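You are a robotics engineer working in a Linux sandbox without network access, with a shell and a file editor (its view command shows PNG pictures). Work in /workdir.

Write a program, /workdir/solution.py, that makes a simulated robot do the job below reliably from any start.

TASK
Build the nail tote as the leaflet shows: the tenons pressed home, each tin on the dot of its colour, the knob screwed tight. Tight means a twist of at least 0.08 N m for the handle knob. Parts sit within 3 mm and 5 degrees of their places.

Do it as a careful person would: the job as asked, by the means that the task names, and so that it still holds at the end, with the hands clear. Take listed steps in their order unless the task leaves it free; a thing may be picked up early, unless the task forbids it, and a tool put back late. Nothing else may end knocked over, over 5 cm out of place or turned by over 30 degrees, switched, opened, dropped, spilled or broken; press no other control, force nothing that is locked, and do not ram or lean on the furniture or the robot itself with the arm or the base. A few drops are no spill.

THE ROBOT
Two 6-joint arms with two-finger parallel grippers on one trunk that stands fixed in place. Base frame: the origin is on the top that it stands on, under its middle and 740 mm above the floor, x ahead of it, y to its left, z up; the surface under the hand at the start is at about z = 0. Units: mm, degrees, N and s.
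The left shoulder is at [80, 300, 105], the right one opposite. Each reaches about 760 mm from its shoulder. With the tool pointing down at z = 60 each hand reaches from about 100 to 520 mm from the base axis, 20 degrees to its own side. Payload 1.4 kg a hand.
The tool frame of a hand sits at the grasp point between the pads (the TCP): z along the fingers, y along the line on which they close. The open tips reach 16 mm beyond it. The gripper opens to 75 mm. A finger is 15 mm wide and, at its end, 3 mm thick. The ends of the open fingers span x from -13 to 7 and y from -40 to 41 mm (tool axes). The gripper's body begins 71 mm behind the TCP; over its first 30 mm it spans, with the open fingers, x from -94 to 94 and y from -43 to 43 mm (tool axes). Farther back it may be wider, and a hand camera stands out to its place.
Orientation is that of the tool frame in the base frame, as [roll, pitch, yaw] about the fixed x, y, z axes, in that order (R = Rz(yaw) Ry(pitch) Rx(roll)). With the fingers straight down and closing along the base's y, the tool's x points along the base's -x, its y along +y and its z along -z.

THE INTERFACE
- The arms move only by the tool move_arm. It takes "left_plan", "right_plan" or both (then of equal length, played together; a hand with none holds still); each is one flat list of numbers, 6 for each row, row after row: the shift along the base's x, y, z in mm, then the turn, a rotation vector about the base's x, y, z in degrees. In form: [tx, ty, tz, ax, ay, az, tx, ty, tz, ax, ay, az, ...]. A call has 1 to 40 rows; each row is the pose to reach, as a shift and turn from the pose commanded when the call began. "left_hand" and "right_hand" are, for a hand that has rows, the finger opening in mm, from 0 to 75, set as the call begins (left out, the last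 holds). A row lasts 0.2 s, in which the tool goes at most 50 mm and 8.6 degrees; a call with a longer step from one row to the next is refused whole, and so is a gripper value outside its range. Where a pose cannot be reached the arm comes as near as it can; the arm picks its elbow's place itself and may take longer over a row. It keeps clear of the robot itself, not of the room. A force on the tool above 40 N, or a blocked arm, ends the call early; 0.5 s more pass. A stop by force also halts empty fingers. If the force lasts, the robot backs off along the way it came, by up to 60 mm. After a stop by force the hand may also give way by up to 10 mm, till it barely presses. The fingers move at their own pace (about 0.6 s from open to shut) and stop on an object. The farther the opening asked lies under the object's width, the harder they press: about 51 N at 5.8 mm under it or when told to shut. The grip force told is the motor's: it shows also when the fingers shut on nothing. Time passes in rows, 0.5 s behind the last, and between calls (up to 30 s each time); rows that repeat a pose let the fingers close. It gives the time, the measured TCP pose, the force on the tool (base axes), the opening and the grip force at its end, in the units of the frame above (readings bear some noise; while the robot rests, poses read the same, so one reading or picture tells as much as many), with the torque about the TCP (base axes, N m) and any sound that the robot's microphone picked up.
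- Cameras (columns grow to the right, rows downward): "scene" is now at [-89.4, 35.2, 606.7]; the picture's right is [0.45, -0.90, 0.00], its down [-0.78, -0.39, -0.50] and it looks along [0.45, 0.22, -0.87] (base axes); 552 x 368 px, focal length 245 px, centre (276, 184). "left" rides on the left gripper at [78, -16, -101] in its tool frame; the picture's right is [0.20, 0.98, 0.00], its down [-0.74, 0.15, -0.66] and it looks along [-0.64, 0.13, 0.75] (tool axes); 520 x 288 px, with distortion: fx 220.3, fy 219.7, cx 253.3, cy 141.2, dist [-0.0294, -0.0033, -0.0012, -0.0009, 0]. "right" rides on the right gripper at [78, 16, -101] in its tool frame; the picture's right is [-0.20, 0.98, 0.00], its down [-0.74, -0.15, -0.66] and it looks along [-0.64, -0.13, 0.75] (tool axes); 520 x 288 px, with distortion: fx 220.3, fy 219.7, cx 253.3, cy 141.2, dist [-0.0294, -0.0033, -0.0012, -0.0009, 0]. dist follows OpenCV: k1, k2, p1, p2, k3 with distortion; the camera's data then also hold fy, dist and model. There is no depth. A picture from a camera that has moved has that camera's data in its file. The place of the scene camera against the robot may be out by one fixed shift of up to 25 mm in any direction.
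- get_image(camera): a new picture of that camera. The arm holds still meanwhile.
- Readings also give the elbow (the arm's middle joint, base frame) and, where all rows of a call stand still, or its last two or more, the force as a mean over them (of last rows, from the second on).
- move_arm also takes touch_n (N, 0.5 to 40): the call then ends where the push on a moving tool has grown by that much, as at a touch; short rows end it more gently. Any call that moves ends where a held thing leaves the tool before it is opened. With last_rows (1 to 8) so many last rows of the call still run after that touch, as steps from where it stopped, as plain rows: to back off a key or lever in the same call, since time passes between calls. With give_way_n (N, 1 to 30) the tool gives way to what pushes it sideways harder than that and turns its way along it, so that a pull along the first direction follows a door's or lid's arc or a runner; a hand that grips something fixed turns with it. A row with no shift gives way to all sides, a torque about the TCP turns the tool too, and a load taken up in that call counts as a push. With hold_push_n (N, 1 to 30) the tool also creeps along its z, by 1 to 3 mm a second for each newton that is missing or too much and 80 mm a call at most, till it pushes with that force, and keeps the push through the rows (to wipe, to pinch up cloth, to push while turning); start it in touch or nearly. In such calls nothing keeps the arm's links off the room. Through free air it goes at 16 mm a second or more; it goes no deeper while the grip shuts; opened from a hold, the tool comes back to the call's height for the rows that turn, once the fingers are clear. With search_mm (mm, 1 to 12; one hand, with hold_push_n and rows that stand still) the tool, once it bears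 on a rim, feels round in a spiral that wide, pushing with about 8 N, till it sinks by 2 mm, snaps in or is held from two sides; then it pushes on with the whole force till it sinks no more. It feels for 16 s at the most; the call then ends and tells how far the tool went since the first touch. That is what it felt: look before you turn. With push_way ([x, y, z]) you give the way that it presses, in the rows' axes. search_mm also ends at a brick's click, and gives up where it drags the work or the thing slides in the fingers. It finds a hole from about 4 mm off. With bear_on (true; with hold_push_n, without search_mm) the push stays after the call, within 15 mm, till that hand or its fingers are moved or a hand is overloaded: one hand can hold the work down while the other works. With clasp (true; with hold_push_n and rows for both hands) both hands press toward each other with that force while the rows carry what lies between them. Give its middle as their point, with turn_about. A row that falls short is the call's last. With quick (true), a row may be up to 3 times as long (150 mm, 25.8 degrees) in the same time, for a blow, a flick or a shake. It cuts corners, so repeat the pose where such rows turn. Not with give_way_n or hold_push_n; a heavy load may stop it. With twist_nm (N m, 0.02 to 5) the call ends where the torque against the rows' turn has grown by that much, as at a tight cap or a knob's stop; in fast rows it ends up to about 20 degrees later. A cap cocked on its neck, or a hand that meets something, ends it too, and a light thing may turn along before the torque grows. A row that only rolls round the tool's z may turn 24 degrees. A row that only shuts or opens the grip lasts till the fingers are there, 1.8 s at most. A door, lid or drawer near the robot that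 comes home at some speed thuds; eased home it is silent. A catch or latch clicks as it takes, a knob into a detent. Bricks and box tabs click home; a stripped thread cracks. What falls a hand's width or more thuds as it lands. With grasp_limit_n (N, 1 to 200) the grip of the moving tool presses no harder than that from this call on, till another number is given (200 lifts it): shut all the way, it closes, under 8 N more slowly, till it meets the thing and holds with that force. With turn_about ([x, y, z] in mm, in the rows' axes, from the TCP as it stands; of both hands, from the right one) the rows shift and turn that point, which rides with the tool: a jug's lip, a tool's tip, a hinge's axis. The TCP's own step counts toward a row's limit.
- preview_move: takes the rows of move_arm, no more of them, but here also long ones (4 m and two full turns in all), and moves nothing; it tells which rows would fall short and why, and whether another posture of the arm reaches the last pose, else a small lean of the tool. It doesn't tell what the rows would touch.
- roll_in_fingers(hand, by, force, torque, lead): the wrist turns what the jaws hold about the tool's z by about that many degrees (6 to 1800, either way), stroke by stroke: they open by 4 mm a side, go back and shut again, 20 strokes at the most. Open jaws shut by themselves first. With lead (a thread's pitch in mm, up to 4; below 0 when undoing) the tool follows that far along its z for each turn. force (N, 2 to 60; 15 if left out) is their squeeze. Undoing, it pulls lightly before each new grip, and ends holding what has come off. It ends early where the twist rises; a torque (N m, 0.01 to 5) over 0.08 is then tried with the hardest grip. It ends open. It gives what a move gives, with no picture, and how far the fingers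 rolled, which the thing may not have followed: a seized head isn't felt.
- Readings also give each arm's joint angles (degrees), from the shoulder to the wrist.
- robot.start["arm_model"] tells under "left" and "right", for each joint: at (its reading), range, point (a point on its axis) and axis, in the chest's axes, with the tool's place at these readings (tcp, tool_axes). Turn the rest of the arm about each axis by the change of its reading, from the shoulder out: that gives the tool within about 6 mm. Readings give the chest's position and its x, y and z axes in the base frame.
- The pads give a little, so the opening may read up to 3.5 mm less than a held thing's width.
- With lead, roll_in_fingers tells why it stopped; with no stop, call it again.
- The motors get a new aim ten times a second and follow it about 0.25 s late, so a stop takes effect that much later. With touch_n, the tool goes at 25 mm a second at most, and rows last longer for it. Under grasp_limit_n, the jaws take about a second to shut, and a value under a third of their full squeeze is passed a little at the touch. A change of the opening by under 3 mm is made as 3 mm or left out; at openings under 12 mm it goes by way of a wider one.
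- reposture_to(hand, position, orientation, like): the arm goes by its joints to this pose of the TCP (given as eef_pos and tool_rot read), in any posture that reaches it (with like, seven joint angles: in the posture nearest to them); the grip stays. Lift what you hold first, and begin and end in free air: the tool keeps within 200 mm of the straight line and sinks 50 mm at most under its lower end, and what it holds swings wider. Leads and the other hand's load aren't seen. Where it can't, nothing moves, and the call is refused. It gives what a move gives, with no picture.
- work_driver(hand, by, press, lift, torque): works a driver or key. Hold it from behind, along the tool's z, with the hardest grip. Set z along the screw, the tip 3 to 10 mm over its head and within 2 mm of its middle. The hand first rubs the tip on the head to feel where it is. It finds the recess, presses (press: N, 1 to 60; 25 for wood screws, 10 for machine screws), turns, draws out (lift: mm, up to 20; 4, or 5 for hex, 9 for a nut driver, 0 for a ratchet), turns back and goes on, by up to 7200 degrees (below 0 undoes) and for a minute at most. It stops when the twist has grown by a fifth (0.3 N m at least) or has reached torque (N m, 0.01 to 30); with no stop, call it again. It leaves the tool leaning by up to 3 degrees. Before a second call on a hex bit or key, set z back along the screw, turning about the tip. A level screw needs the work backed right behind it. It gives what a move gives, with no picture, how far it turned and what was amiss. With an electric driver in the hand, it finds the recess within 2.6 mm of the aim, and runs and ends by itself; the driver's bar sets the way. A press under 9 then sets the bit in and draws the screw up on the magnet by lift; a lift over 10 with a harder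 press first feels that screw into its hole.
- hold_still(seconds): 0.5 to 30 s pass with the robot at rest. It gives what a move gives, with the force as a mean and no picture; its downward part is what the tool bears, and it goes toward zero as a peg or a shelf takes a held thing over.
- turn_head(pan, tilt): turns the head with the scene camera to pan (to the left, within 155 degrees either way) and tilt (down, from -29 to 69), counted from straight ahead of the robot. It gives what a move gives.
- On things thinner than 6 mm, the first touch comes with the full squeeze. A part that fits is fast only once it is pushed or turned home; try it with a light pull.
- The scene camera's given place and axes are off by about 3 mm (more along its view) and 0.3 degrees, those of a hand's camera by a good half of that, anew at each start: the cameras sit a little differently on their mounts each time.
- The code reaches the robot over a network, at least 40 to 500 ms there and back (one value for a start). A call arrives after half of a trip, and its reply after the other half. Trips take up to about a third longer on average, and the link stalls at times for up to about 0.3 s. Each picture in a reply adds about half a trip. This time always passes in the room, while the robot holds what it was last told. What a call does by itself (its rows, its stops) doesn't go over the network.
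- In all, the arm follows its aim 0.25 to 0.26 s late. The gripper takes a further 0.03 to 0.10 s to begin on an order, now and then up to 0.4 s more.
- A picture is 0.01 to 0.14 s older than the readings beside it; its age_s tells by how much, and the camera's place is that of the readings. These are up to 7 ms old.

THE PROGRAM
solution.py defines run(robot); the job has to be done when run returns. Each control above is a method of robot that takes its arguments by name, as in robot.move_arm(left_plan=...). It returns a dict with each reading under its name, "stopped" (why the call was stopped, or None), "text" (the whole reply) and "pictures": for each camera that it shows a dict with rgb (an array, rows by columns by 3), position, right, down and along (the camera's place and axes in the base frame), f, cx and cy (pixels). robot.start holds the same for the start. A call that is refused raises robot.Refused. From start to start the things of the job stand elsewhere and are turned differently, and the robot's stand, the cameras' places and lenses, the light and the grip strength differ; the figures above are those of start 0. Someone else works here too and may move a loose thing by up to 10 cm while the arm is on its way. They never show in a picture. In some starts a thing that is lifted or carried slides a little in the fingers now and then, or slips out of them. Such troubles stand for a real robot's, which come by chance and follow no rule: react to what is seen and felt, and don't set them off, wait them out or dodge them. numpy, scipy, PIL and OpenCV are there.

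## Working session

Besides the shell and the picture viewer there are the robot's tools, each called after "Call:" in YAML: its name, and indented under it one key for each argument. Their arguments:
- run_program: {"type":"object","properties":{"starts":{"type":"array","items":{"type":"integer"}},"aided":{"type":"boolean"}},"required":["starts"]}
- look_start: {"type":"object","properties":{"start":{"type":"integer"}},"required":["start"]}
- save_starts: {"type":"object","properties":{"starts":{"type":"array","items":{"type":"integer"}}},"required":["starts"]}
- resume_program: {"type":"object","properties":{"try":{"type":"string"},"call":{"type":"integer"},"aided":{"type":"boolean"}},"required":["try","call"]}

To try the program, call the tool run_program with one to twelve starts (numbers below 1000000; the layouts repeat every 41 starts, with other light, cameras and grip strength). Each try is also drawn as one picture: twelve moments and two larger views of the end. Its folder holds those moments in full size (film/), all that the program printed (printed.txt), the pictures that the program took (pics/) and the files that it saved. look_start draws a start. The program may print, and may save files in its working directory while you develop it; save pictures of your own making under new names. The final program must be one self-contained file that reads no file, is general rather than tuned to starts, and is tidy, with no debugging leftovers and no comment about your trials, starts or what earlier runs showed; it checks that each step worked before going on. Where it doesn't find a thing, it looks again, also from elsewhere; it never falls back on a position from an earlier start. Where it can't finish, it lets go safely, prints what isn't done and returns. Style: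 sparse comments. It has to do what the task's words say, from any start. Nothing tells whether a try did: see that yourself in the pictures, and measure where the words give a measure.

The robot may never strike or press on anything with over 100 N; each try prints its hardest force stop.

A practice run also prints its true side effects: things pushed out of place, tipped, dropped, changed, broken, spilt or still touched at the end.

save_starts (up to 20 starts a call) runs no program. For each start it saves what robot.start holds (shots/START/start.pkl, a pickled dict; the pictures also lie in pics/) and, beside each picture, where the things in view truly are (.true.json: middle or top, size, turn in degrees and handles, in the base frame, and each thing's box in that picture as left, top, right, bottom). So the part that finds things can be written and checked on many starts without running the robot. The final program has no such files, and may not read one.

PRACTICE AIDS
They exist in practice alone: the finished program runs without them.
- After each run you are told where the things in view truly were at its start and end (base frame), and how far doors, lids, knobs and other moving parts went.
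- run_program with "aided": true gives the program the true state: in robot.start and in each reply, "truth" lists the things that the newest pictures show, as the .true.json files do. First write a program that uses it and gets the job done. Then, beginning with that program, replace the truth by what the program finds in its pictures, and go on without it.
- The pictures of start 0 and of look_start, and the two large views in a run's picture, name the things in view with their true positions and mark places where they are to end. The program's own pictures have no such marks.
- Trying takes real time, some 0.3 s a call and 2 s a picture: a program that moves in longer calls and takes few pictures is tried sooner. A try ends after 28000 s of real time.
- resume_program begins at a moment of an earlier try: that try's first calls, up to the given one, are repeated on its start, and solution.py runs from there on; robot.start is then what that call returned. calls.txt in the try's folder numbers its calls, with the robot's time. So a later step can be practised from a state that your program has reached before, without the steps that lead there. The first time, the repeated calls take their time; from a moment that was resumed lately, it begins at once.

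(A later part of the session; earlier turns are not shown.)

```bash
cd /workdir/dev; cat src/h_hands.py
```

```text
# ---------------------------------------------------------------- looking, picking up and putting down

TIPS = (0, 0, 16)
PADS = np.array([-1.5, 0, 9])
STILL, HALF_TURNS, TURNS = (pose(Rz(np.arange(0, 360, step))) for step in (360, 180, 15))
LEANS = pose(Rx(np.arange(-36, 37, 12)))
LIKE_POSES = {"floor": STILL, "tin": TURNS, "knob": TURNS, "rod": LEANS}
THICK = {"cross": 8, "end": 12, "long": 8, "side": 8}


def raised(T, height):
    return shift(0, 0, height) @ T


class Grasp:
    """A tool pose in a thing's frame, the room beside each finger on taking and leaving, and the rise that frees them."""

    def __init__(self, R, at, width, room, rise, cost=0.0, upward=1.0):
        self.G, self.width, self.rise, self.cost, self.upward = pose(R, at), width, rise, cost, upward
        self.openings = tuple(min(width + 2 * gap, 75) for gap in room)

    def out(self, T, share=1.0):
        way = unit(self.upward * (UP - T[..., :3, 1] * T[..., 2:3, 1]) - T[..., :3, 2])
        return pose(T[..., :3, :3], T[..., :3, 3] + way * share * self.rise / np.maximum(way[..., 2:], 0.7))

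    def stages(self, poses, lift):
        """The tool poses on the way to and from a thing at each of these poses."""
        T = poses @ self.G
        return T, self.out(T, 0.5), self.out(T), raised(T, lift)


def overreach(tilt):
    """How far the fingertips reach below the middle of the pads."""
    return 7 * np.cos(np.radians(tilt)) + 6 * abs(np.sin(np.radians(tilt)))


def round_grasps(kind, tilts=(0, 10, 20, 30, 37, 42, -10, -20), room=11, yaw=0, aside=0):
    """Fingertips on the top of a tin or on the foot of the knob; steeply tilted ones take a tin by its middle."""
    out = []
    for tilt in tilts:
        R, height = down(yaw, tilt), overreach(tilt) + (43.5 if kind == "tin" else 3)
        if not -35 < tilt < 55:
            height = 36 if kind == "tin" else 10
        out.append(Grasp(R, UP * height - R @ (PADS + [aside, 0, 0]), 40 if kind == "tin" else 28, (room, 4.5), 30,
                         min(abs(tilt), 60) / 15 + (room < 8) + aside / 4))
    return out


def panel_grasps(kind):
    """Fingers on both faces, from above."""
    height, rise = {"cross": (35, 31), "end": (130, 48)}.get(kind, (39, 27))
    places = {"cross": (-20, 20, -40, 40, 46), "end": (0,), "long": (-50, -55, -60), "side": (-12, -6, 0, 8, -55, -70)}
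    return [Grasp(down(0, tilt), [x, 0, height], THICK[kind], (6.5, 6.5), rise, abs(tilt) / 12 + abs(x) / 20)
            for x in places[kind] for tilt in (0, 8, 15, 22, 30, 40, -8, -15)]


def edge_grasps(kind):
    """For a panel that has fallen over: fingers on two edges, from one face, or on both faces from below."""
    spans = {"cross": [(44, 20, 40), (17, 14, 52)], "end": [(68, 20, 40)],
             "long": [(78, 20, 40), (55, 20, 40), (10, 20, 40)], "side": [(x, 20, 40) for x in (109, 78, 55, 10)]}[kind]
    places = [(s * x, z, width, yaw, tilt) for x, z, width in spans for s in (1, -1) for yaw in (0, 180) for tilt in (0, 20, -15)]
    places += [(0, -10, 60, 270, tilt) for tilt in (0, 20) if kind in ("cross", "end")]
    out, half = [], THICK[kind] / 2
    for (x, z, width, yaw, tilt), spare, room in itertools.product(places, (-4, 1.2), (8, 4.5)):
        R = Rx(-90) @ down(yaw, tilt)
        cost = abs(tilt) / 10 + (spare > 0) + (room < 8) + (kind == "end") * abs(x) / 20
        out.append(Grasp(R, [x, overreach(tilt) + spare - half, z] - R @ PADS, width, (room, room), 26, cost, 0))
    return out + [Grasp(Rx(180) @ down(yaw, tilt), [spans[0][0], 0, 1], 2 * half, (6.5, 6.5), 30, 2, 0)
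                  for yaw in (0, 180) for tilt in (0, 20)]


def rod_grasps(*places, depth=6):
    """Fingers across the rod, at places given as (x, yaw), the best first."""
    return [Grasp(down(yaw, tilt), [x, 0, 0] - down(yaw, tilt) @ [-1.5, 0, depth], 16, (8, 8), 28, 2 * k + abs(tilt) / 15)
            for k, (x, yaw) in enumerate(places) for tilt in (0, 10, 20, 30, -10)]


def all_grasps(kind):
    if kind in THICK:
        return panel_grasps(kind) + edge_grasps(kind)
    if kind == "rod":
        return rod_grasps(*itertools.product((-20, -60, 25), (0, 180)), depth=10)
    grasps = round_grasps(kind, (0, 15, 30, 42, 50, 56, 62, 75, 90, 130, -15, -30, -42, -48, -70, -90, -130))
    for yaw, aside in itertools.product((0, 7.5), (0, 3.5)):
        grasps += round_grasps(kind, (0, 15, 30, 42, 50, -10, -20, -30), 5, yaw, aside)
    return grasps


class Plan:
    """Which hand takes a thing how, and which of the thing's like poses it has at the pick and at the goal."""

    def __init__(self, score=-np.inf, ease=-np.inf, side=None, grasp=None, turn_from=None, turn_to=None):
        self.score, self.ease, self.side, self.grasp = score, ease, side, grasp
        self.turn_from, self.turn_to = turn_from, turn_to


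class Hands:
    def __init__(self, robot):
        self.rig = Rig(robot)
        self.world, self.plans, self.missing, self.snaps = self.rig.world, {}, {}, 0

    def look(self, camera, *loose):
        """Takes a picture and fits to it the tote, the racked and held things, and these loose ones."""
        world = self.world
        names = [name for name in world.kind if world.parent[name] or name in ("floor", *loose)]
        surprises = [name for name in names if world.parent[name] in (None, *SIGN)]
        self.view = self.rig.view(camera)
        return world.observe(self.view, names, surprises)

    def look_both(self, side):
        """Looks from both hands. If what one holds does not match, it is sought anew between the pads."""
        world, name = self.world, self.world.load(side)
        self.look(side)
        own = self.view
        if self.look(OTHER[side]).get(name, 0) > 0.35 or not name:
            return
        search, before = Search(world, name), world.value[name]
        for view in (own, self.view):
            search.add(view)
        T, score = search.in_hand()
        if score > max(0.15, search.score(world.where(name)[None], 1.0, 110)[0] + 0.08):
            world.put(name, inv(world.where(side)) @ T, np.zeros(6), side)
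            world.doubt_in_hand(name, [2, 0.3, 2, 0.5, 2, 0.5])
            for view in (self.view, own):
                world.observe(view, [name])
            slid = offset(world.value[name] @ inv(before))
            print(">> slid", name, slid, round(score, 2))  #D
            if max(norm(slid[:3]), norm(slid[3:])) > 7:
                raise Trouble(f"the {name} has slid in the fingers")

    def inspect(self, side):
        """Has the other hand look at what this one holds."""
        world, name = self.world, self.world.load(side)
        if not self.rig.busy(OTHER[side]):
            keys = apply(world.where(name), SHAPES[world.kind[name]].corners * 0.6 + SHAPES[world.kind[name]].corners.mean(0) * 0.4)
            across = world.where(side)[:3, 1]
            toward = unit(keys.mean(0) - arm_base(OTHER[side]))
            if self.watch(OTHER[side], keys, heading(toward + across * np.sign(across @ toward)), 40):
                self.look_both(side)

    def spot(self, view, names):
        """Looks for these things anywhere in a picture. Returns those that it has not found."""
        world, survey, missing = self.world, Survey(self.world, view), []
        for name in names:
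            if name == "floor":
                T, match = survey.floor()
                if match > 0.45:
                    world.put(name, T, [12, 12, 0.1, 0.1, 0.1, 3], kind=name)
            elif name == "racks":
                T, match = survey.racks()
                if match > 0.35:
                    world.put(name, T, [12, 12, 0.1, 0.05, 0.05, 3])
                    for part, place in RACKED.items():
                        world.put(part, place, [1, 0.7, 0.3, 1.5, 0.1, 0.4], name, part.split()[0])
            else:
                T, match = survey.round_thing(name)
                if match > 0.55:
                    world.put(name, T, [10, 10, 0.1, 0.1, 0.1, 0], kind="tin" if name in DOTS else name)
            if match <= {"floor": 0.45, "racks": 0.35}.get(name, 0.55):
                missing.append(name)
            else:
                world.observe(view, list(RACKED) if name == "racks" else [name])
        return missing

    def find(self, *names):
        """Finds things from the head, and then from the hands, with the arms out of the way."""
        for side in SIGN:
            self.park(side)
        for pan in (15, -25, 50):
            self.rig.take(self.rig.robot.turn_head(pan=pan, tilt=60))
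            names = self.spot(self.rig.view("scene"), names)
            if not names:
                return
        for side, x, y in [(side, x, y * s) for x, y in ((150, 100), (400, 100), (330, 300)) for side, s in SIGN.items()]:
            self.watch(side, [[x, y, 30]], -30 * SIGN[side], 30, 260)
            names = self.spot(self.rig.view(side), names)
            self.park(side)
            if not names:
                return
        raise Trouble("cannot find " + ", ".join(names))

    def hunt(self, name, near, seeds):
        """Finds a thing that has fallen or been moved, however it lies: until two views in a row agree on it."""
        world, rig, search = self.world, self.rig, Search(self.world, name)
        world.put(name, shift(0, 0, -500), np.zeros(6))
        rig.take(rig.robot.turn_head(pan=float(np.clip(heading(near + [80, 0, 0]), -60, 60)), tilt=58))
        self.look("scene")
        search.add(self.view)
        search.strew(near)
        if name == "floor" or name in ROUND:
            survey = Survey(world, self.view)
            seeds = seeds + [(survey.floor() if name == "floor" else survey.round_thing(name))[0]]
        T, score = search.at_rest(np.array(seeds))
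        sides = sorted((side for side in SIGN if not world.load(side)), key=lambda side: norm(arm_base(side) - T[:3, 3]))
        for (turn, tilt), side in itertools.product(((0, 10), (45, 30), (-45, 30), (0, 45), (70, 15), (-70, 15)), sides):
            world.lay(name, T, 4)
            middle = apply(T, search.shape.corners.mean(0))
            likely = score > (0.3 if len(search.views) == 1 else 0.12)
            key = middle if likely else near * [1, 1, 0]
            if self.watch(side, [key], heading(key - arm_base(side)) + turn, tilt, 230 if likely else 300):
                self.look(side, *(other for other in self.loose() if other != name))
                search.add(self.view)
                seeds = seeds + [T]
                T, score = search.at_rest(np.array(seeds))
                world.lay(name, T, 3)
                share = world.observe(self.view, [name]).get(name, 0)
                self.park(side)
                moved = norm(apply(T, search.shape.corners.mean(0)) - middle)
                print("  hunt", name, side, NPIC[0], round(score, 2), round(share, 2), round(moved, 1), offset(T))  #D
                if len(search.views) > 2 and score > 0.12 and moved < 6 and share > 0.35:
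                    return
        raise Lost(name)

    def loose(self):
        return [name for name in self.world.kind if not self.world.parent[name] and name not in ("floor", *self.missing)]

    def park(self, side):
        if self.world.load(side):
            raise Blocked(f"the {side} hand is busy")
        if not self.rig.parked(side):
            self.rig.go(side, PARKED[side])

    def go(self, side, T, **options):
        try:
            self.rig.go(side, T, **options)
        except Blocked:
            self.park(OTHER[side])
            self.rig.go(side, T, **options)

    def viewpoint(self, room, keys, yaw, tilt, distance):
        world, side = self.world, room.side
        mount, best = world.mount[side], (np.inf, None)
        ray = mount[:3, :3] @ unit(np.array([0, -0.3, 1]))
        balls, solids = Room.arm_balls(world, OTHER[side]), world.solids()
        options = itertools.product(range(-90, 91, 15), range(-45, 31, 15), (1, 1.25, 1.55, 1.9))
        for cost, turn, lean, scale in sorted((abs(a) / 20 + abs(b) / 15 + 4 * (c - 1), a, b, c) for a, b, c in options):
            if cost > best[0]:
                break
            R = down(yaw + turn, tilt + lean)
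            eye = keys.mean(0) - R @ ray * distance * scale
            T = pose(R, eye - R @ mount[:3, 3])
            if room.ease(T) > 14:
                way = unit(keys - eye)
                hidden = (norm(np.cross(way[:, None], balls[:, :3] - eye)) < balls[:, 3]).any(1)
                for _, solid, frame in solids:
                    hidden |= solid.hides(apply(inv(frame), eye), apply(inv(frame), keys - 12 * way))
                best = min(best, (cost + 10 * hidden.mean(), T), key=lambda b: b[0])
        return best[1]

    def watch(self, side, keys, yaw, tilt=35, distance=200.0, later=()):
        """Brings a hand's camera to where it sees these points, clear of the other tool's later poses."""
        for berth in (22, 45, 75):
            room = Room(self.world, side, 75, later=later, berth=berth)
            T = self.viewpoint(room, np.array(keys, float), yaw, tilt, distance)
            if T is not None:
                with contextlib.suppress(Blocked):
                    self.rig.go(side, T, 75)
                    return True
        return False

    def grasp_room(self, name, side, opening):
        return Room(self.world, side, opening, (name, OTHER[side]), False, sight=name in DOTS)

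    def plan(self, name, grasps, turns_from, goal, turns_to, lift, sides=("right", "left")):
        """The best way to take a thing from where it is to the goal, lifting it by so much at both."""
        world, best = self.world, Plan()
        ends = list(zip((world.where(name) @ turns_from, goal @ turns_to), lift))
        if world.parent[name] in SIGN:
            sides, ends[0], turns_from = [world.parent[name]], (goal @ turns_to, 0), turns_to
            grasps = [self.present_grasp(name)]
        for side in sides:
            room_for = functools.cache(functools.partial(self.grasp_room, name, side))
            for grasp in sorted(grasps, key=lambda g: g.cost):
                cost, found = grasp.cost + sides.index(side), []
                for (poses, height), opening in zip(ends, grasp.openings):
                    if min([20] + [score for score, _, _ in found]) - cost > best.score:
                        room = room_for(opening)
                        ease = room.ease(*grasp.stages(poses, height))
                        score = np.minimum(ease, 12) + 2 * np.minimum(ease, 4)
                        score -= abs(room.joints(poses @ grasp.G)[:, 4:] - [90, 0]) @ [0.02, 0.01]
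                        found.append((score.max(), ease[score.argmax()], score.argmax()))
                if len(found) == 2 and min(found)[0] - cost > best.score:
                    (_, ease_from, i), (_, ease_to, j) = found
                    best = Plan(min(found)[0] - cost, min(ease_from, ease_to), side, grasp, turns_from[i], turns_to[j])
        return best

    def present_grasp(self, name):
        grasp = self.plans[self.world.parent[name]].grasp
        grasp.G = inv(self.world.value[name])
        return grasp

    def usable(self, name, side, grasps, T, turns, lift):
        """Plans for all ways in which this hand can get at a thing that has the pose T."""
        room_for = functools.cache(functools.partial(self.grasp_room, name, side))
        return [Plan(min(ease, 10) - grasp.cost, ease, side, grasp, turn) for grasp in grasps
                for ease, turn in zip(room_for(grasp.openings[0]).ease(*grasp.stages(T @ turns, lift)), turns) if ease > 1]

    def plan_hand_over(self, name, goal, lift):
        """The best way for one hand to hold a panel out to the other, which takes it to the goal or else hands it back."""
        world, kind, plans = self.world, self.world.kind[name], [Plan()]

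        def turned(plans):
            return [Plan(plan.score, plan.ease, plan.side, plan.grasp, turn) for plan in plans for turn in HALF_TURNS]

        takes = {side: turned(self.usable(name, side, panel_grasps(kind), goal, HALF_TURNS, lift)) for side in SIGN}
        gives = {side: [Plan(10, 10, side, self.present_grasp(name), np.eye(4))] if world.load(side) == name else
                 self.usable(name, side, all_grasps(kind), world.where(name), HALF_TURNS, 50)
                 for side in ([world.parent[name]] if world.parent[name] in SIGN else SIGN)}
        plans += [self.meeting(name, gives[side], takes[OTHER[side]]) for side in gives]
        for side in gives if max(plan.ease for plan in plans) < 1 else ():
            for _, grasps in itertools.groupby(edge_grasps(kind), lambda grasp: grasp.width):
                there = self.meeting(name, gives[side], turned([Plan(-g.cost, 10, OTHER[side], g) for g in grasps]))
                if there.ease >= 1 and self.meeting(name, turned([there.next]), takes[side]).ease >= 1:
                    plans.append(there)
        return max(plans, key=lambda plan: (plan.ease >= 1, plan.score))

    def meeting(self, name, gives, takes, n=30000):
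        """Tries many poses in the air, with any two of these plans. Returns the giver's, with the pose and the taker's."""
        if not gives or not takes:
            return Plan()
        world, random = self.world, np.random.default_rng(int(self.world.P.trace() * 1000))
        turns = Rz(random.uniform(0, 360, n)) @ Rx(np.degrees(np.arccos(random.uniform(-1, 1, n)))) @ Rz(random.uniform(0, 360, n))
        poses = pose(turns, random.uniform([150, -180, 110], [420, 120, 300], (n, 3)))
        score, parties = -poses[:, 2, 3] / 80, []
        for plans in (gives, takes):
            k = random.integers(len(plans), size=n)
            room = self.grasp_room(name, plans[0].side, max(plan.grasp.openings[0] for plan in plans))
            tools = poses @ np.array([plan.turn_from @ plan.grasp.G for plan in plans])[k]
            score += np.array([plan.score for plan in plans])[k] + np.minimum(room.slack(room.joints(tools)), 15)
            parties.append((plans, k, room, tools))
        score += np.minimum(norm(parties[0][3][:, :3, 3] - parties[1][3][:, :3, 3]), 120) / 8
        best = Plan()
        for i in np.argsort(-score)[:150]:
            (A, a), (B, b) = (Room.balls(room.side, np.eye(4), room.hand, room.joints(tools[i]) - room.zero)
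                              for _, _, room, tools in parties)
            P = apply(poses[i], SHAPES[world.kind[name]].bulk)
            eases = [(norm(A[:, None] - B) - a[:, None] - b).min() - Room.BERTH, parties[0][2].spare(P).min() - 30, P[:, 2].min() - 30]
            eases += [room.ease(tools[i], plans[k[i]].grasp.out(tools[i], 1.5)) - 8 for plans, k, room, tools in parties]
            give, take = (plans[k[i]] for plans, k, _, _ in parties)
            total = score[i] + 2 * min(*eases, 14)
            if total > best.score:
                best = Plan(total, min(*eases, give.ease, take.ease), give.side, give.grasp, give.turn_from, give.turn_from)
                best.meeting, best.next = poses[i], Plan(0, take.ease, take.side, take.grasp, inv(give.turn_from) @ take.turn_from)
        return best

    def hand_over(self, name, plan):
        world, giver = self.world, plan.side
        print("  hand over", name, giver, round(plan.ease, 1), offset(plan.grasp.G), offset(plan.meeting), offset(plan.next.grasp.G))  #D
        self.pick(name, plan, 50)
        self.go(giver, plan.meeting @ plan.turn_to @ inv(world.value[name]))
        self.inspect(giver)
        self.take(name, plan.next)
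        self.release(giver)
        self.park(giver)

    def take(self, name, plan):
        """Brings the fingers round a thing, by sight, and shuts them."""
        world, rig, side, grasp = self.world, self.rig, plan.side, plan.grasp
        if world.parent[name] == side:
            return
        if plan.ease < 0:
            raise Lost(name) if name in self.loose() else Blocked(f"no hand can get at the {name}")
        self.plans[side] = plan

        def tool(share=0.0):
            return grasp.out(world.where(name) @ plan.turn_from @ grasp.G, share)

        self.go(side, tool(1.2), opening=grasp.openings[0])
        for _ in range(4):
            share = self.look(side, name).get(name, 0)
            if name in ROUND and share < 0.5 and not Survey(world, self.view).shows(name) or name == "floor" and share < 0.35:
                raise Lost(name)
            rig.line(side, tool(0.75), 8)
            self.look(side, name)
            rig.settle(side, tool(0.75), 1.0, TIPS, (1, 1, 0.2, 0.5, 0.5, 0.5), 3)
            a = rig.miss(side, tool(), TIPS)  #D
            rig.line(side, tool(), 8)
            b = rig.miss(side, tool(), TIPS)  #D
            rig.settle(side, tool(), 1.5, TIPS, (1, 1, 1, 0.3, 0.3, 0.3), 2)
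            print("  pick", name, side, a[:3], b[:3], rig.miss(side, tool(), TIPS)[:3], round(plan.ease, 1))  #D
            if abs(rig.miss(side, tool(), TIPS)[2]) < 4:
                break
            rig.line(side, tool(1.2), 10)
        else:
            fixed = world.parent[name] in ("floor", *SIGN)
            raise Trouble(f"the fingers do not get round the {name}") if fixed else Lost(name)
        if not -4 < rig.grip(side, 0) - grasp.width < 2.5:
            self.release(side)
            raise Trouble(f"the fingers have missed the {name}") if world.parent[name] in SIGN else Lost(name)
        error = offset(inv(world.where(side)) @ tool())
        world.put(name, nudge(error * [1, 0, 1, 0, 1, 0]) @ inv(grasp.G), np.zeros(6), side)
        world.doubt_in_hand(name, [0.8, 0.25, 0.8, 0.4, 0.8, 0.4])

    def pick(self, name, plan, lift):
        """Takes a thing and lifts it by so much; one that is held already is only lifted clear."""
        world, side = self.world, plan.side
        if world.parent[name] == side:
            room, heights = Room(world, side), np.arange(0, 71, 5)
            gaps = room.gaps(room.joints(np.array([raised(world.where(side), h) for h in heights])))
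            lift = heights[np.minimum(np.min(gaps, 0), 8).argmax()]
        self.take(name, plan)
        self.rig.line(side, raised(world.where(side), lift), 14)

    def release(self, side):
        rig, plan = self.rig, self.plans[side]
        rig.relax(side)
        rig.grip(side, plan.grasp.openings[1])
        rig.line(side, plan.grasp.out(self.world.where(side)), 14)

    def put_down(self, name, plan, goal, lift):
        """Sets a held thing down on the table."""
        world, rig, side, rest = self.world, self.rig, plan.side, goal @ plan.turn_to

        def tool(height):
            return raised(rest, height) @ inv(world.value[name])

        self.go(side, tool(lift))
        if world.kind[name] in THICK or abs(plan.grasp.G[2, 2]) < 0.8:
            self.inspect(side)
        self.look(side)
        rig.line(side, tool(5), 14)
        if world.kind[name] in THICK:
            rig.settle(side, tool(5), 0.8, world.value[name][:3, 3], (0.05, 0.05, 0.2, 1, 1, 0.1))
        rig.line(side, tool(-2), 4)
        rig.relax(side)
        T = world.where(name)
        print("  put", name, offset(inv(rest) @ T))  #D
        turn = pose(Rz(vrot(T[:3, :3] @ rest[:3, :3].T)[2]), [*T[:2, 3], rest[2, 3]])
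        world.put(name, turn @ pose(rest[:3, :3]), [0.1] * 6)
        world.unsettle(name, 2.0)
        self.release(side)
        self.look(side, name)

    def free_spots(self, name, reserved, rest):
        """Places on the table, clear of all things and of the reserved floor pose, each with the turns that fit there."""
        room, kind = Room(self.world, "left", without=(name, "right")), self.world.kind[name]

        def spare(P):
            return np.minimum(room.spare(P), SHAPES["floor"].distance(apply(inv(reserved), P)) - 10)

        spots = np.array([[x, y, 10] for x in range(60, 501, 20) for y in range(-320, 321, 20)], float)
        gaps = spare(spots)
        home = [240, -150] if name in ROUND else self.world.where(name)[:2, 3] * 0.5 + [130, 0]
        turns = TURNS @ RESTS[kind][rest]
        if rest:
            turns = np.r_[turns, turns @ HALF_TURNS[1]]
        for k in [k for k in np.argsort(norm(spots[:, :2] - home) - 4 * np.minimum(gaps, 80)) if gaps[k] > 42][:150:3]:
            spot = shift(*spots[k, :2], 0)
            P = SHAPES[kind].bulk @ back_turn(turns[:, :3, :3]) + (spot @ turns)[:, None, :3, 3]
            fits = spare(P.reshape(-1, 3)).reshape(len(turns), -1).min(1) > 15
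            if fits.any():
                yield spot, turns[fits]

    def move_aside(self, name, reserved, planner=None, need=8, rest=0):
        """Takes a thing to a free spot; with a planner, to one from which that finds a plan of such ease."""
        world, kind, start, parent = self.world, self.world.kind[name], self.world.value[name], self.world.parent[name]
        like, here = LIKE_POSES.get(kind, HALF_TURNS), world.where(name)
        grasps = all_grasps(kind)
        if parent not in SIGN:
            usable = [plan.grasp for side in SIGN for plan in self.usable(name, side, grasps, here, like, 65)]
            grasps = [grasp for grasp in grasps if grasp in usable]
        for spot, turns in self.free_spots(name, reserved, rest) if grasps else ():
            while len(turns):
                plan = self.plan(name, grasps, like, spot, turns, (65, 65))
                if plan.ease < 1:
                    break
                world.value[name], world.parent[name] = spot @ plan.turn_to, None
                good = planner is None or planner().ease > need
                world.value[name], world.parent[name] = start, parent
                if good:
                    print("  aside", name, plan.side, round(plan.ease, 1), offset(plan.grasp.G), offset(spot @ plan.turn_to))  #D
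                    self.pick(name, plan, 65)
                    self.put_down(name, plan, spot, 65)
                    return True
                turns = [T for T in turns if min(norm(offset(inv(T) @ plan.turn_to @ L)[3:]) for L in like) > 40]
                turns = np.array(turns)
        return False

    def make_handy(self, name, planner, need=6):
        """Where no hand can well take a thing to its goal, stands it somewhere better, if need be lying in between."""
        world, kind, floor = self.world, self.world.kind[name], self.world.where("floor")

        def standing():
            spot = shift(*world.where(name)[:2, 3], 0)
            return self.plan(name, all_grasps(kind), LIKE_POSES.get(kind, HALF_TURNS), spot, TURNS @ RESTS[kind][0], (65, 65))

        if planner().ease < (0 if world.parent[name] in SIGN else need) and not self.move_aside(name, floor, planner, need + 2):
            if not world.upright(name) and len(RESTS[kind]) > 1 and self.move_aside(name, floor, standing, 4, 1):
                self.move_aside(name, floor, planner, need + 2)
```

```bash
cd /workdir/dev; cat src/d_world.py; cat dbg.py; cat ex19.py; cat ex26.py; cat hq.py; cat q53.py
```

```text
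# ---------------------------------------------------------------- what is known

class World:
    """A Kalman filter over the poses of all things and the errors of arms and cameras.

    Each node has six unknowns. A thing's pose is kept in the frame of its parent: the table (None),
    the floor of the tote, or the hand that holds it.
    """

    PLAY = np.array([0.2, 0.05, 0.0, 0.04, 0.13, 0.15])
    WOBBLE = np.array([0.15, 0.12, 0.12, 0.15, 0.2, 0.2])

    def __init__(self):
        self.index, self.P = {}, np.zeros((0, 0))
        self.value, self.parent, self.kind = {}, {}, {}
        self.joints, self.opening, self.mount, self.tone = {}, {}, {}, {}
        self.shunned, self.body = {side: [] for side in SIGN}, dict(BODY)
        self.put("head", np.eye(4), [11, 11, 11, 0, 0, 0])
        self.put("scene", np.eye(4), [2, 2, 4, 0.35, 0.35, 0.35])
        for side in SIGN:
            self.put(side + " base", np.eye(4), [14, 8, 3, 0.9, 0.9, 0.5])
            self.put(side + " camera", np.eye(4), [1.3, 1.3, 2.3, 0.15, 0.15, 0.15])
            self.put(side + " zero", np.zeros(6), [0.8, 0.8, 1.2, 2.8, 1.8, 1.8])
            self.put(side + " wobble", np.zeros(6), self.WOBBLE)

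    def put(self, name, value, sigma, parent=None, kind=None):
        if name not in self.index:
            self.index[name] = slice(len(self.P), len(self.P) + 6)
            self.P = np.pad(self.P, (0, 6))
        i = self.index[name]
        self.P[i], self.P[:, i] = 0, 0
        self.value[name], self.parent[name] = value, parent
        self.doubt(name, sigma)
        if kind:
            self.kind[name] = kind

    def doubt(self, name, sigma):
        i = self.index[name]
        self.P[i, i] += np.diag(np.square(sigma)) + 1e-6 * np.eye(6)

    def doubt_in_hand(self, name, sigma):
        """Adds doubt along and about the axes of the tool that holds the thing."""
        i, T = self.index[name], self.value[name]
        A = np.array([offset(inv(T) @ nudge(0.01 * e) @ T) / 0.01 for e in np.eye(6)]).T * sigma
        self.P[i, i] += A @ A.T

    def solids(self):
        things = [(name, SHAPES[kind], self.where(name)) for name, kind in self.kind.items()]
        return things + [(name, solid, self.where("racks") @ T) for name, solid, T in FIXTURES if "racks" in self.index]

    def load(self, side):
        return next((name for name in self.kind if self.parent[name] == side), None)

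    def arm_moved(self, side, q, lag, opening):
        """New joint readings: the part of the error that belongs to one posture fades."""
        joints = q + sag(side, q) - self.PLAY * np.tanh(3 * lag)
        if side in self.joints:
            moved = abs(joints - self.joints[side])
            keep = np.exp(-np.minimum(moved, 0.5) / 2 - moved.max() / 25)
            i = self.index[side + " wobble"]
            self.P[i] *= keep[:, None]
            self.P[:, i] *= keep
            self.doubt(side + " wobble", self.WOBBLE * np.sqrt(1 - keep ** 2))
            self.value[side + " wobble"] = self.value[side + " wobble"] * keep
        self.joints[side], self.opening[side] = joints, opening

    def base(self, side):
        at = shift(*arm_base(side))
        return at @ self.value[side + " base"] @ inv(at)

    def where(self, name):
        if name is None:
            return np.eye(4)
        if name in SIGN:
            return self.base(name) @ fk(name, self.joints[name] + self.value[name + " zero"]
                                        + self.value[name + " wobble"])
        return self.where(self.parent[name]) @ self.value[name]

    def eye(self, view):
        if view.camera == "scene":
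            return self.value["head"] @ view.read @ self.value["scene"]
        return self.where(view.camera) @ self.mount[view.camera] @ self.value[view.camera + " camera"]

    def chain(self, name):
        if name in SIGN:
            return [name + " base", name + " zero", name + " wobble"]
        return [name] + self.chain(self.parent[name]) if name else []

    def correct(self, name, d):
        v = self.value[name]
        self.value[name] = v + d if v.ndim == 1 else v @ nudge(d)

    def slope(self, nodes, function):
        """How a pose, given by function, shifts and turns for each unknown."""
        A, back = np.zeros((6, len(self.P))), inv(function())
        for name in set(nodes):
            kept = self.value[name]
            for k in range(6):
                self.correct(name, np.eye(6)[k] * 0.01)
                A[:, self.index[name].start + k] = offset(function() @ back) / 0.01
                self.value[name] = kept
        return A

    def outlines(self, view, names):
        back = inv(self.eye(view))
        blockers = [(solid, back @ T) for _, solid, T in self.solids()]
        return {name: Outline(view, SHAPES[self.kind[name]], back @ self.where(name), blockers) for name in names}

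    def observe(self, view, names, surprises=()):
        """Fits the edges of these things to the picture. Returns, for each, the share that matched.

        A surprise is a thing that may have moved more than the filter expects; it has to earn its place.
        """
        seen = {k: o for k, o in self.outlines(view, names).items() if o.weight.sum() > 6}
        if not seen:
            return {}
        calm, fits = self.P, [EdgeFit(self, view, seen)]
        for name in surprises:
            moved = [k for k in seen if name in self.chain(k)]
            if moved:
                self.P = calm.copy()
                self.unsettle(name, 5.0)
                fits.append(EdgeFit(self, view, seen))
                fits[-1].score -= 5 + 0.04 * sum(seen[k].weight.sum() for k in moved)
        self.P = calm
        return self.accept(max(fits, key=lambda fit: fit.score), 0.3)

    def unsettle(self, name, size):
        """A held thing may slide between the pads, any other on the table."""
        if self.parent[name] in SIGN:
            self.doubt_in_hand(name, size * np.array([1, 0.03, 1, 0.08, 0.8, 0.08]))
        elif self.upright(name):
            self.doubt(name, size * np.array([1, 1, 0, 0, 0, 0.5]))
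        else:
            self.doubt(name, size * np.array([1, 1, 1, 0.4, 0.4, 0.4]))

    def upright(self, name):
        return self.where(name)[2, 2] > 0.995

    def lay(self, name, T, sigma):
        """Takes a thing to rest at about this pose. A round one gets its y axis level."""
        shape, rest = SHAPES[self.kind[name]], RESTS[self.kind[name]][0]
        if isinstance(shape, Lathe):
            axis = (T @ shape.frame)[:3, 2]
            T = pose(Rz(heading(axis)) @ Ry(heading(np.array([axis[2], norm(axis[:2])]))), T[:3, 3]) @ shape.back
        if T[2, 2] > 0.997 and abs(T[2, 3] - rest[2, 3]) < 3:
            self.put(name, pose(Rz(heading(T[:, 0])), [*T[:2, 3], 0]) @ rest, [sigma, sigma, 0.1, 0.1, 0.1, sigma / 2])
        else:
            self.put(name, T, [sigma] * 3 + [sigma / 2] * 3)

    def observe_fingers(self, view):
        """Finds how a hand's camera sits on its mount. The view must not be masked yet."""
        side = view.camera
        fingers = FingerOutline(self.opening[side], inv(self.eye(view)) @ self.where(side))
        return self.accept(EdgeFit(self, view, {side: fingers}), 0.4)

    def accept(self, fit, least):
        if fit.cover < least:
            return {}
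        for name, i in self.index.items():
            self.correct(name, fit.root[i] @ fit.z)
        P = fit.P - fit.root @ (np.eye(len(fit.z)) - np.linalg.inv(fit.H)) @ fit.root.T
        self.P = (P + P.T) / 2
        return fit.shares


class EdgeFit:
    """Moves the outlines of some things onto the edges of one picture, as far as the filter allows."""

    def __init__(self, world, view, seen):
        self.view, self.P = view, world.P
        own = ["head", "scene"] if view.camera == "scene" else world.chain(view.camera) + [view.camera + " camera"]
        A = np.vstack([world.slope(own + world.chain(k), lambda k=k: inv(world.eye(view)) @ world.where(k))
                       for k in seen])
        variance, axes = np.linalg.eigh(A @ world.P @ A.T)
        use = variance > 1e-7
        self.root = world.P @ A.T @ axes[:, use] / np.sqrt(variance[use])
        self.moves = (A @ self.root).reshape(len(seen), 6, -1)
        self.owner = np.concatenate([np.full(len(o.weight), k) for k, o in enumerate(seen.values())])
        self.points, self.ahead, self.weight = (np.concatenate([getattr(o, field) for o in seen.values()])
                                                for field in ("points", "ahead", "weight"))
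        starts, reach = self.guesses()
        self.score, self.z, match, self.H = max((self.descend(z, reach) for z in starts), key=lambda r: r[0])
        self.cover = np.average(match, weights=self.weight)
        self.shares = {name: np.average(match[self.owner == k], weights=self.weight[self.owner == k])
                       for k, name in enumerate(seen)}

    def project(self, z):
        """Pixels, edge normals and the pixels' slopes against z."""
        P, Q = self.points.copy(), self.ahead.copy()
        for k, move in enumerate(self.moves):
            i, T = self.owner == k, nudge(move @ z)
            P[i], Q[i] = apply(T, P[i]), apply(T, Q[i])
        uv = self.view.pixel(P)
        normal = unit(self.view.pixel(Q) - uv)[:, ::-1] * [-1, 1]
        D = np.stack([self.view.pixel(P + 0.1 * e) - uv for e in np.eye(3)], -1) / 0.1
        D = np.concatenate([D, np.radians(np.cross(P[:, None], D))], -1)
        return uv, normal, D @ self.moves[self.owner]

    def guesses(self):
        """Starting points: the best of a grid along the least certain directions, and how far off they may be."""
        calm = np.zeros(self.root.shape[1])
        _, normal, D = self.project(calm)
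        J = (D * normal[..., None]).sum(1)
        variance, axes = np.linalg.eigh(J.T @ (J * self.weight[:, None]) / self.weight.sum())
        size, axes = np.sqrt(np.maximum(variance[::-1], 1e-9)), axes[:, ::-1]
        wide = min(int((size > 1.2).sum()), 3)
        if not wide:
            return [calm], float(np.clip(3 * norm(size), 2, 5))
        step, rest = max(1.5, np.prod(6 * size[:wide] / 3500 ** (1 / wide)) ** (1 / wide)), norm(size[wide:])
        ticks = [np.arange(-np.ceil(3 * s / step), np.ceil(3 * s / step) + 1) * step / s for s in size[:wide]]
        grid = np.array(list(itertools.product(*ticks)))
        grid = grid[norm(grid) < 3.8]
        scores, found = self.scores(calm, grid @ axes[:, :wide].T, np.clip(round(max(step / 1.5, rest)), 1, 4)), []
        random = np.random.default_rng(0)
        for _ in range(30 if rest > 2 else 4):
            k = scores.argmax()
            score, z = scores[k], axes[:, :wide] @ grid[k]
            scores[norm((grid - grid[k]) * size[:wide]) < 2.2 * step] = -9
            for spread in (4, 3, 2, 1) if rest > 2 else ():
                steps = np.r_[[calm], random.normal(size=(400, len(size))) * spread / np.maximum(size, 4) @ axes.T]
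                near = self.scores(z, steps, min(spread, 3))
                score, z = near.max(), z + steps[near.argmax()]
            found.append((score, z))
        starts = [z for _, z in sorted(found, key=lambda f: -f[0])[:4]]
        return [calm] + starts, 5.0 if rest > 2 else float(np.clip(2 * max(step, rest) + 1, 3, 10))

    def scores(self, z, steps, blur):
        """Roughly how well the edges match after each of these steps from z."""
        i = np.unique(np.searchsorted(np.cumsum(self.weight), np.linspace(0, self.weight.sum() - 0.01, 300)))
        uv, normal, D = (values[i] for values in self.project(z))
        match = self.view.edginess(uv + np.einsum("nak,gk->gna", D, steps), normal, float(blur))
        return match.mean(1) - 0.002 * norm(z + steps) ** 2

    def descend(self, z, reach):
        for reach in [r for r in (reach, reach / 1.6, reach / 2.5) if r > 1.7] + [1.5, 1.2]:
            uv, normal, D = self.project(z)
            J = (D * normal[..., None]).sum(1)
            place, strength = self.view.edges(uv, normal, np.ceil(reach) + 1)
            strength *= self.view.sample(self.view.free, uv)[:, None]
            start, rows = z, np.arange(len(uv))
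            for _ in range(3):
                miss = place - (J @ (z - start))[:, None]
                match = strength / (1 + (miss / (0.6 * reach)) ** 2) ** 2
                k = match.argmax(1)
                w = match[rows, k] * self.weight * 2.5 / max(1.0, reach / 1.5) ** 2
                H = J.T @ (J * w[:, None]) + np.eye(len(z))
                z = z + np.linalg.solve(H, J.T @ (w * miss[rows, k]) - z)
        return match[rows, k] @ self.weight - 0.4 * z @ z, z, match[rows, k], H



# ---- development helpers
import pickle, time
np.set_printoptions(precision=1,suppress=True,linewidth=200)
NPIC=[0]; NERR=[0]; SNAP=[True]; VERB=[False]
def notes(r): return [l for l in r['text'].split('\n') if l and not l.startswith(('left_','right_','chest','head','clock','left joints','right joints'))]
def snap(w,v,names,tag=''):
    k=2; im=cv2.resize(v.rgb,None,fx=k,fy=k,interpolation=cv2.INTER_CUBIC)
    for o in w.outlines(v,names).values():
        for u in v.pixel(o.points): cv2.circle(im,(int((u[0]+.5)*k),int((u[1]+.5)*k)),0,(0,255,255),-1)
    cv2.imwrite('o%03d_%s.jpg'%(NPIC[0],v.camera[0]),(im if v.camera=='scene' else im[::-1,::-1])[...,::-1],[1,90])
_observe=World.observe
def observe(self,view,names,*a,**k):
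    NPIC[0]+=1
    pickle.dump((self.__dict__,{n:v for n,v in view.__dict__.items() if n not in ('image','slopes','rgb','free')},cv2.imencode('.png',np.dstack([view.rgb,view.free]))[1],list(names),a),open('s%03d.pkl'%NPIC[0],'wb'))
    r=_observe(self,view,names,*a,**k); print('  see',NPIC[0],view.camera[0],' '.join('%s %.2f'%(n.replace(' ',''),v) for n,v in r.items()))
    if SNAP[0]: snap(self,view,names)
    return r
World.observe=observe
_take=Rig.take
def take(self,reply):
    if reply.get('stopped') or ('heard' in reply['text'] and 'heard: snap' not in reply['text']) or 'reach' in reply['text'] or 'short' in reply['text']: 
        NERR[0]+=1; print('  !! t=%.0f'%reply['clock'],reply.get('stopped') or '',[n.replace('out of reach, approached as far as the arm can','')[:160] for n in notes(reply)])
        if NERR[0]>40: raise SystemError
    return _take(self,reply)
Rig.take=take
def from_truth(w,truth,sig=1.5):
    for t in truth:
        n=t['name']; c=np.array(t['centre']); s=[sig,sig,.1,.1,.1,sig]
        if n=='tote floor': w.put('floor',pose(Rz(t['yaw']),c+[0,0,7]),s,kind='floor')
        elif n=='long divider':
            w.put('racks',shift(c[0],c[1],0),[sig,sig,.1,.05,.05,.3])
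            for m,T in RACKED.items(): w.put(m,T,[1,.7,.3,1.5,.1,.4],'racks',m.split()[0])
        elif n.endswith('tin'): w.put(n.split()[0],pose(p=c-[0,0,29]),s,kind='tin')
        elif n=='handle knob': w.put('knob',pose(p=c-[0,0,11]),s,kind='knob')
def calib(job):
    w=job.world; c=w.where('floor')[:3,3]
    for s,views in (('left',((-40,10,230),(0,30,200))),('right',((75,35,260),(45,20,220)))):
        for yaw,tilt,d in views:
            job.watch(s,[c],yaw,tilt,d); job.look(s,*w.kind)
        job.park(s)
def begin(robot):
    job=Job(robot); rig,w=job.rig,job.world; from_truth(w,robot.start['truth'])
    for s in SIGN:
        w.observe_fingers(rig.view(s,robot.start['pictures'][s],False)); rig.anchor(s)
    return job,rig,w
import sys,atexit
_out=open('log.txt','w'); _print=print
def print(*a,**k):
    _print(*a,file=_out,flush=True,**k)
    if a and any(str(a[0]).lstrip().startswith(p) for p in ('TROUBLE','>>')): _print(' '.join(map(str,a))[:150 if '>>' in a[0] else 70])

import traceback
def guarded(f):
    def run(robot):
        try: f(robot)
        except Exception as e:
            print(traceback.format_exc()); _print('CRASH',repr(e)[:100],[ (t.name,t.lineno) for t in traceback.extract_tb(e.__traceback__)][-4:])
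    return run
import glob
CALLS=[0]
class Counted:
    def __init__(s,r): s.r=r; s.start=r.start; s.Refused=r.Refused
    def __getattr__(s,k):
        f=getattr(s.r,k)
        def g(*a,**kw):
            CALLS[0]+=1; r=f(*a,**kw)
            if k=='get_image' and r.get('truth'):
                TRUTH[0]=r['truth']
                for t in r['truth']:
                    if t['name'] not in ('tote side','tote end','cross divider'): LAST[t['name']]=t
            return r
        return g
def ck(job,tag):
    print('== CK',tag,'call',CALLS[0],'pic',NPIC[0],'t',job.rig.reply['clock'])
    extra={k:v for k,v in job.__dict__.items() if k not in ('rig','world','view','plans') and not callable(v)}
    extra['plans']={s:dict(p.__dict__,next=None,grasp=p.grasp.__dict__) for s,p in job.plans.items()}
    pickle.dump((job.world.__dict__,{s:a.__dict__ for s,a in job.rig.arms.items()},CALLS[0],extra),open('ck_%s.pkl'%tag.replace(' ',''),'wb'))
def restore(robot,run,tag):
    job=Build(Counted(robot)); d,arms,CALLS[0],extra=pickle.load(open(glob.glob('/workdir/runs/%s*/ck_%s.pkl'%(run,tag))[0],'rb'))
    job.world.__dict__.update(d); job.__dict__.update({k:v for k,v in extra.items() if k!='plans'})
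    for s,p in extra.get('plans',{}).items():
        g=Grasp.__new__(Grasp); g.__dict__.update(p['grasp']); job.plans[s]=Plan(0); job.plans[s].__dict__.update(p,grasp=g)
    for s in arms: job.rig.arms[s].__dict__.update({k:v for k,v in arms[s].items() if k!='band'})
    return job,job.rig,job.world
_send=Rig.send; _fr=open('fric.pkl','wb')
def send(self,side,aims,*a,**k):
    arm=self.arms[side]; q0=arm.q.copy(); st=(arm.friction.copy(),arm.bias.copy(),arm.aim); r=_send(self,side,aims,*a,**k)
    pickle.dump((side,q0,np.array(aims),arm.aim,arm.q,st,self.world.load(side),sys._getframe(1).f_code.co_name,sys._getframe(2).f_code.co_name,arm.force),_fr); _fr.flush(); return r
Rig.send=send
_grip=Rig.grip
def grip(self,side,opening,**k):
    r=_grip(self,side,opening,**k); print('  grip',side,opening,r,self.reply[side+'_grip_force']); 
    if VERB[0]: self.view(side)
    return r
Rig.grip=grip

TRUTH=[[]]; LAST={}
def check(job,tag):
    if 'handle knob' in LAST and 'tote end' in [t['name'] for t in TRUTH[0]]:
        w=job.world; k=np.array(LAST['handle knob']['centre']); e=min((np.array(t['centre']) for t in TRUTH[0] if t['name']=='tote end'),key=lambda c:norm(c-k))
        R=w.where('floor')[:3,:3]; est=apply(w.where('knob'),[0,0,11])-apply(w.where('end 1'),[0,0,71])
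        print('  check',tag,NPIC[0],(est-(k-e))@R)
def verdict(job):
    job.rig.view('scene'); T=TRUTH[0]; F=[t for t in T if t['name']=='tote floor']
    if not F: return
    c=np.array(F[0]['centre']); R=job.world.where('floor')[:3,:3]; out=[]
    for t in T:
        p=(np.array(t['centre'])-c)@R-[0,0,7]; n=t['name']
        if n.endswith('tin'): e=p-[*DOTS[n.split()[0]],29]
        elif n=='handle rod': e=p-[0,0,130]
        elif n=='handle knob': e=p-[114,0,130]
        elif n=='long divider': e=p-[0,0,20]
        elif n=='tote side': e=abs(p)-[0,58,20]
        elif n=='tote end': e=abs(p)-[96,0,71]
        elif n=='cross divider': e=abs(p)-[31,0,14]
        else: continue
        out.append('%s %.1f'%(n.split()[0 if n[0] not in 'ht' else 1][:3],norm(e)))
    print('>> verdict',' '.join(out))

def truth_of(job,name):
    key={'cross':'cross divider','end':'tote end','side':'tote side','long':'long divider','rod':'handle rod','knob':'handle knob','floor':'tote floor'}.get(name.split()[0],name+' nail tin')
    c=[t for t in TRUTH[0] if t['name']==key] or ([LAST[key]] if key in LAST else [])
    w=job.world; C=SHAPES[w.kind[name]].points; m=apply(w.where(name),(C.min(0)+C.max(0))/2)
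    return m,(min(c,key=lambda t:norm(t['centre']-m)) if c else None)
def report(job,name):
    m,t=truth_of(job,name); T=job.world.where(name)
    print('>> found',name,m,'tilt %.0f'%np.degrees(np.arccos(np.clip(T[2,2],-1,1))),'t %.0f'%job.rig.reply['clock'],*((np.array(t['centre'])-m,t['tilt']) if t else ()))
_hunt=Hands.hunt; _add=Search.add; HP=[]
def add(self,view): HP.append(NPIC[0]); return _add(self,view)
Search.add=add
def hunt(self,name,near,seeds):
    HP.clear()
    try: return _hunt(self,name,near,seeds)
    finally:
        m,t=truth_of(self,name)
        if t and HP: pickle.dump((name,near,list(HP),t['centre'],t['tilt']),open('h%03d.pkl'%HP[0],'wb'))
Hands.hunt=hunt
@guarded
def run(robot):
    job=Build(Counted(robot)); w=job.world
    try:
        for tag,step in job.steps():
            ck(job,tag); job.attempt(step)
        ck(job,'done'); print('>> DONE',job.rig.reply['clock'])
    finally:
        job.withdraw(); verdict(job)
DROP={}
_send2=Rig.send
def send(self,side,aims,opening=None,**k):
    name=self.world.load(side)
    if name in DROP and opening is None and sys._getframe(1).f_code.co_name=='follow':
        if DROP[name]<len(aims):
            n=DROP.pop(name); arm=self.arms[side]
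            if n: _send2(self,side,aims[:n])
            _send2(self,side,aims[n:n+3],min(arm.opening+8,75))
            _send2(self,side,[arm.aim]*6,0)
            print('  caught again',name,arm.opening); aims=aims[n+3:] or [arm.aim]
        else: DROP[name]-=len(aims)
    return _send2(self,side,aims,opening,**k)
Rig.send=send
@guarded
def run(robot):
    job=Build(Counted(robot)); w=job.world; rng=np.random.default_rng(int(robot.start['pictures']['scene']['rgb'].sum()))
    panels=rng.random()<.42; print('>> mode',panels)
    try:
        for tag,step in job.steps():
            name=tag.replace(' tin','')
            if panels and tag.endswith('tin'): break
            if rng.random()<({'floor':.4,'cross':.2,'end':.6,'long':.6,'side':.5} if panels else {'rod':.6,'knob':.6,**{d:.4 for d in DOTS}}).get(name.split()[0],0): DROP[name]=int(rng.integers(3,17))
            ck(job,tag); job.attempt(step,7); DROP.clear()
        ck(job,'done'); print('>> DONE',job.rig.reply['clock'])
    finally:
        job.withdraw(); panels or verdict(job)
from lib import *
import sys,q26
from multiprocessing import Pool
def seeds_for(w,name,near):
    return [shift(*near)]+([w.where('floor')@SEATS[name]] if name in SEATS else [])+([w.where('racks')@RACKED[name]] if name in RACKED else [])
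# run, name, near, pics, true middle (filter's frame), tilt
CASES=[('052_start0','cross 1',[205.6,238,92],[34,35,37],[213,295,30],0),
('052_start0','cross 2',[225.8,41,45.5],[51,52,54,56],[225,36,29],0),
('052_start1','cross 1',[243,114,54],[34,35,37,45,47],[209,207,15],69),
('052_start2','end 2',[341,193,151],[71,72,74,76],[366,378,38],89),
('052_start5','cross 2',[252.3,15.6,48.2],[38,39,41],[219,13,17],90),
('052_start8','cross 1',[251.4,197.1,86.5],[30,31,33],[303,249,28],90),
('052_start10','cross 1',[241.2,100.6,67.4],[34,35,37],[259,224,4],90),
('049_start4','white',[231,-206,54],[100],[241,-209,20],90),
('049_start6','black',[324,11,94],[109,110],[386,-63,29],0),
('049_start16','side 2',[427,-1,156],[94,95,97],[451,18,18],93)]
for run,name,L in q26.cases('04*'):
    if name!='knob':
        t=[t for t in L[-1][1] if t['name']==q26.KEY.get(name.split()[0],name+' nail tin')]; t=min(t,key=lambda t:abs(t['tilt']-90)+norm(t['centre']-L[0][2][:3,3])/100)
        CASES.append((run,name,L[0][2][:3,3],[k for k,_,_ in L[:3]],t['centre'],t['tilt']))
for f in sorted(glob.glob('../runs/*/h[0-9]*.pkl')): CASES.append((f.split('/')[2],*pickle.load(open(f,'rb'))[:5]))
def go(i):
    run,name,near,pics,mid,tilt=CASES[i]; S=None; out=[]; t0=time.time(); near=np.array(near,float)
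    for k in pics[:4]:
        w,v,names,_=replay(run,k); w.put(name,shift(0,0,-500),np.zeros(6)); w.observe(v,[n for n in names if n!=name])
        if S is None: S=Search(w,name); S.strew(near); seeds=seeds_for(w,name,near)
        S.world=w; S.add(v); T,s=S.at_rest(np.array(seeds)); seeds.append(T)
        e=norm(apply(T,S.shape.corners.mean(0))-mid); out.append('%s %.2f e%3.0f t%3.0f'%(v.camera[0],s,e,np.degrees(np.arccos(np.clip(T[2,2],-1,1)))))
    w.lay(name,T,3); share=w.observe(v,[name]).get(name,0)
    print(i,run,name,'(t%d)'%tilt,' | '.join(out),'share %.2f'%share,'%.0fs'%(time.time()-t0),flush=True)
    im=overlay(w,v,[name],1,False); return im[40:328,:520] if v.camera=='scene' else im
if __name__=='__main__':
    cv2.setNumThreads(1)
    I=eval(sys.argv[1]) if len(sys.argv)>1 else range(len(CASES))
    with Pool(2) as p: ims=p.map(go,I,1)
    save(ims[:9],3)
from lib import *
import hq,sys
from multiprocessing import Pool
def go(i):
    run,name,near,pics,mid,tilt=hq.CASES[i]; S=None; near=np.array(near,float)
    for k in pics[:4]:
        w,v,names,_=replay(run,k); w.put(name,shift(0,0,-500),np.zeros(6)); w.observe(v,[n for n in names if n!=name])
        if S is None: S=Search(w,name); S.strew(near)
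        S.world=w; S.add(v)
    Tf,sf=S.at_rest(np.array(hq.seeds_for(w,name,near)))
    r=S.random; n=40000; c=S.shape.corners.mean(0); R=Rz(r.uniform(0,360,n))@Rx(np.clip(tilt+r.normal(size=n)*4,0,180) if name!='rod' else r.normal(size=n))@Rz(r.uniform(0,360,n) if name!='rod' else np.zeros(n))
    P=pose(R,mid+r.normal(size=(n,3))*[9,9,3]-R@c)
    def jit(p,s):
        R=S.turns([8*s]*3,len(p))@p[:,:3,:3]; return pose(R,p[:,:3]@[*c,1]+r.normal(size=(len(p),3))*6*s-R@c)
    T,s=S.best(P,jit,lambda p:0,(1,.8,.6,.4,.3,.2,.1))
    d=norm((S.strewn[:,:3]@np.c_[S.shape.corners,np.ones(8)].T).transpose(0,2,1)[:,:,None]-apply(T,S.shape.corners)).min(2).max(1)
    print(i,run,name,'found %.2f e%.0f'%(sf,norm(apply(Tf,c)-mid)),'| true %.2f'%s,'e%.0f'%norm(apply(T,c)-mid),np.ravel(S.ground.oddness(S.shape,T[None])).round(1),'far %.0f'%norm(apply(T,c)[:2]-near[:2]),'nearest strewn',np.sort(d)[:3].round(),flush=True)
    w.lay(name,T,3); return overlay(w,v,[name],1,False)[:288,:520]
if __name__=='__main__':
    cv2.setNumThreads(1)
    if len(sys.argv)<2:
        for i,c in enumerate(hq.CASES): print(i,c[0],c[1],c[3][0],end='; ')
    else:
        with Pool(2) as p: save(p.map(go,eval(sys.argv[1]),1),3)
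```

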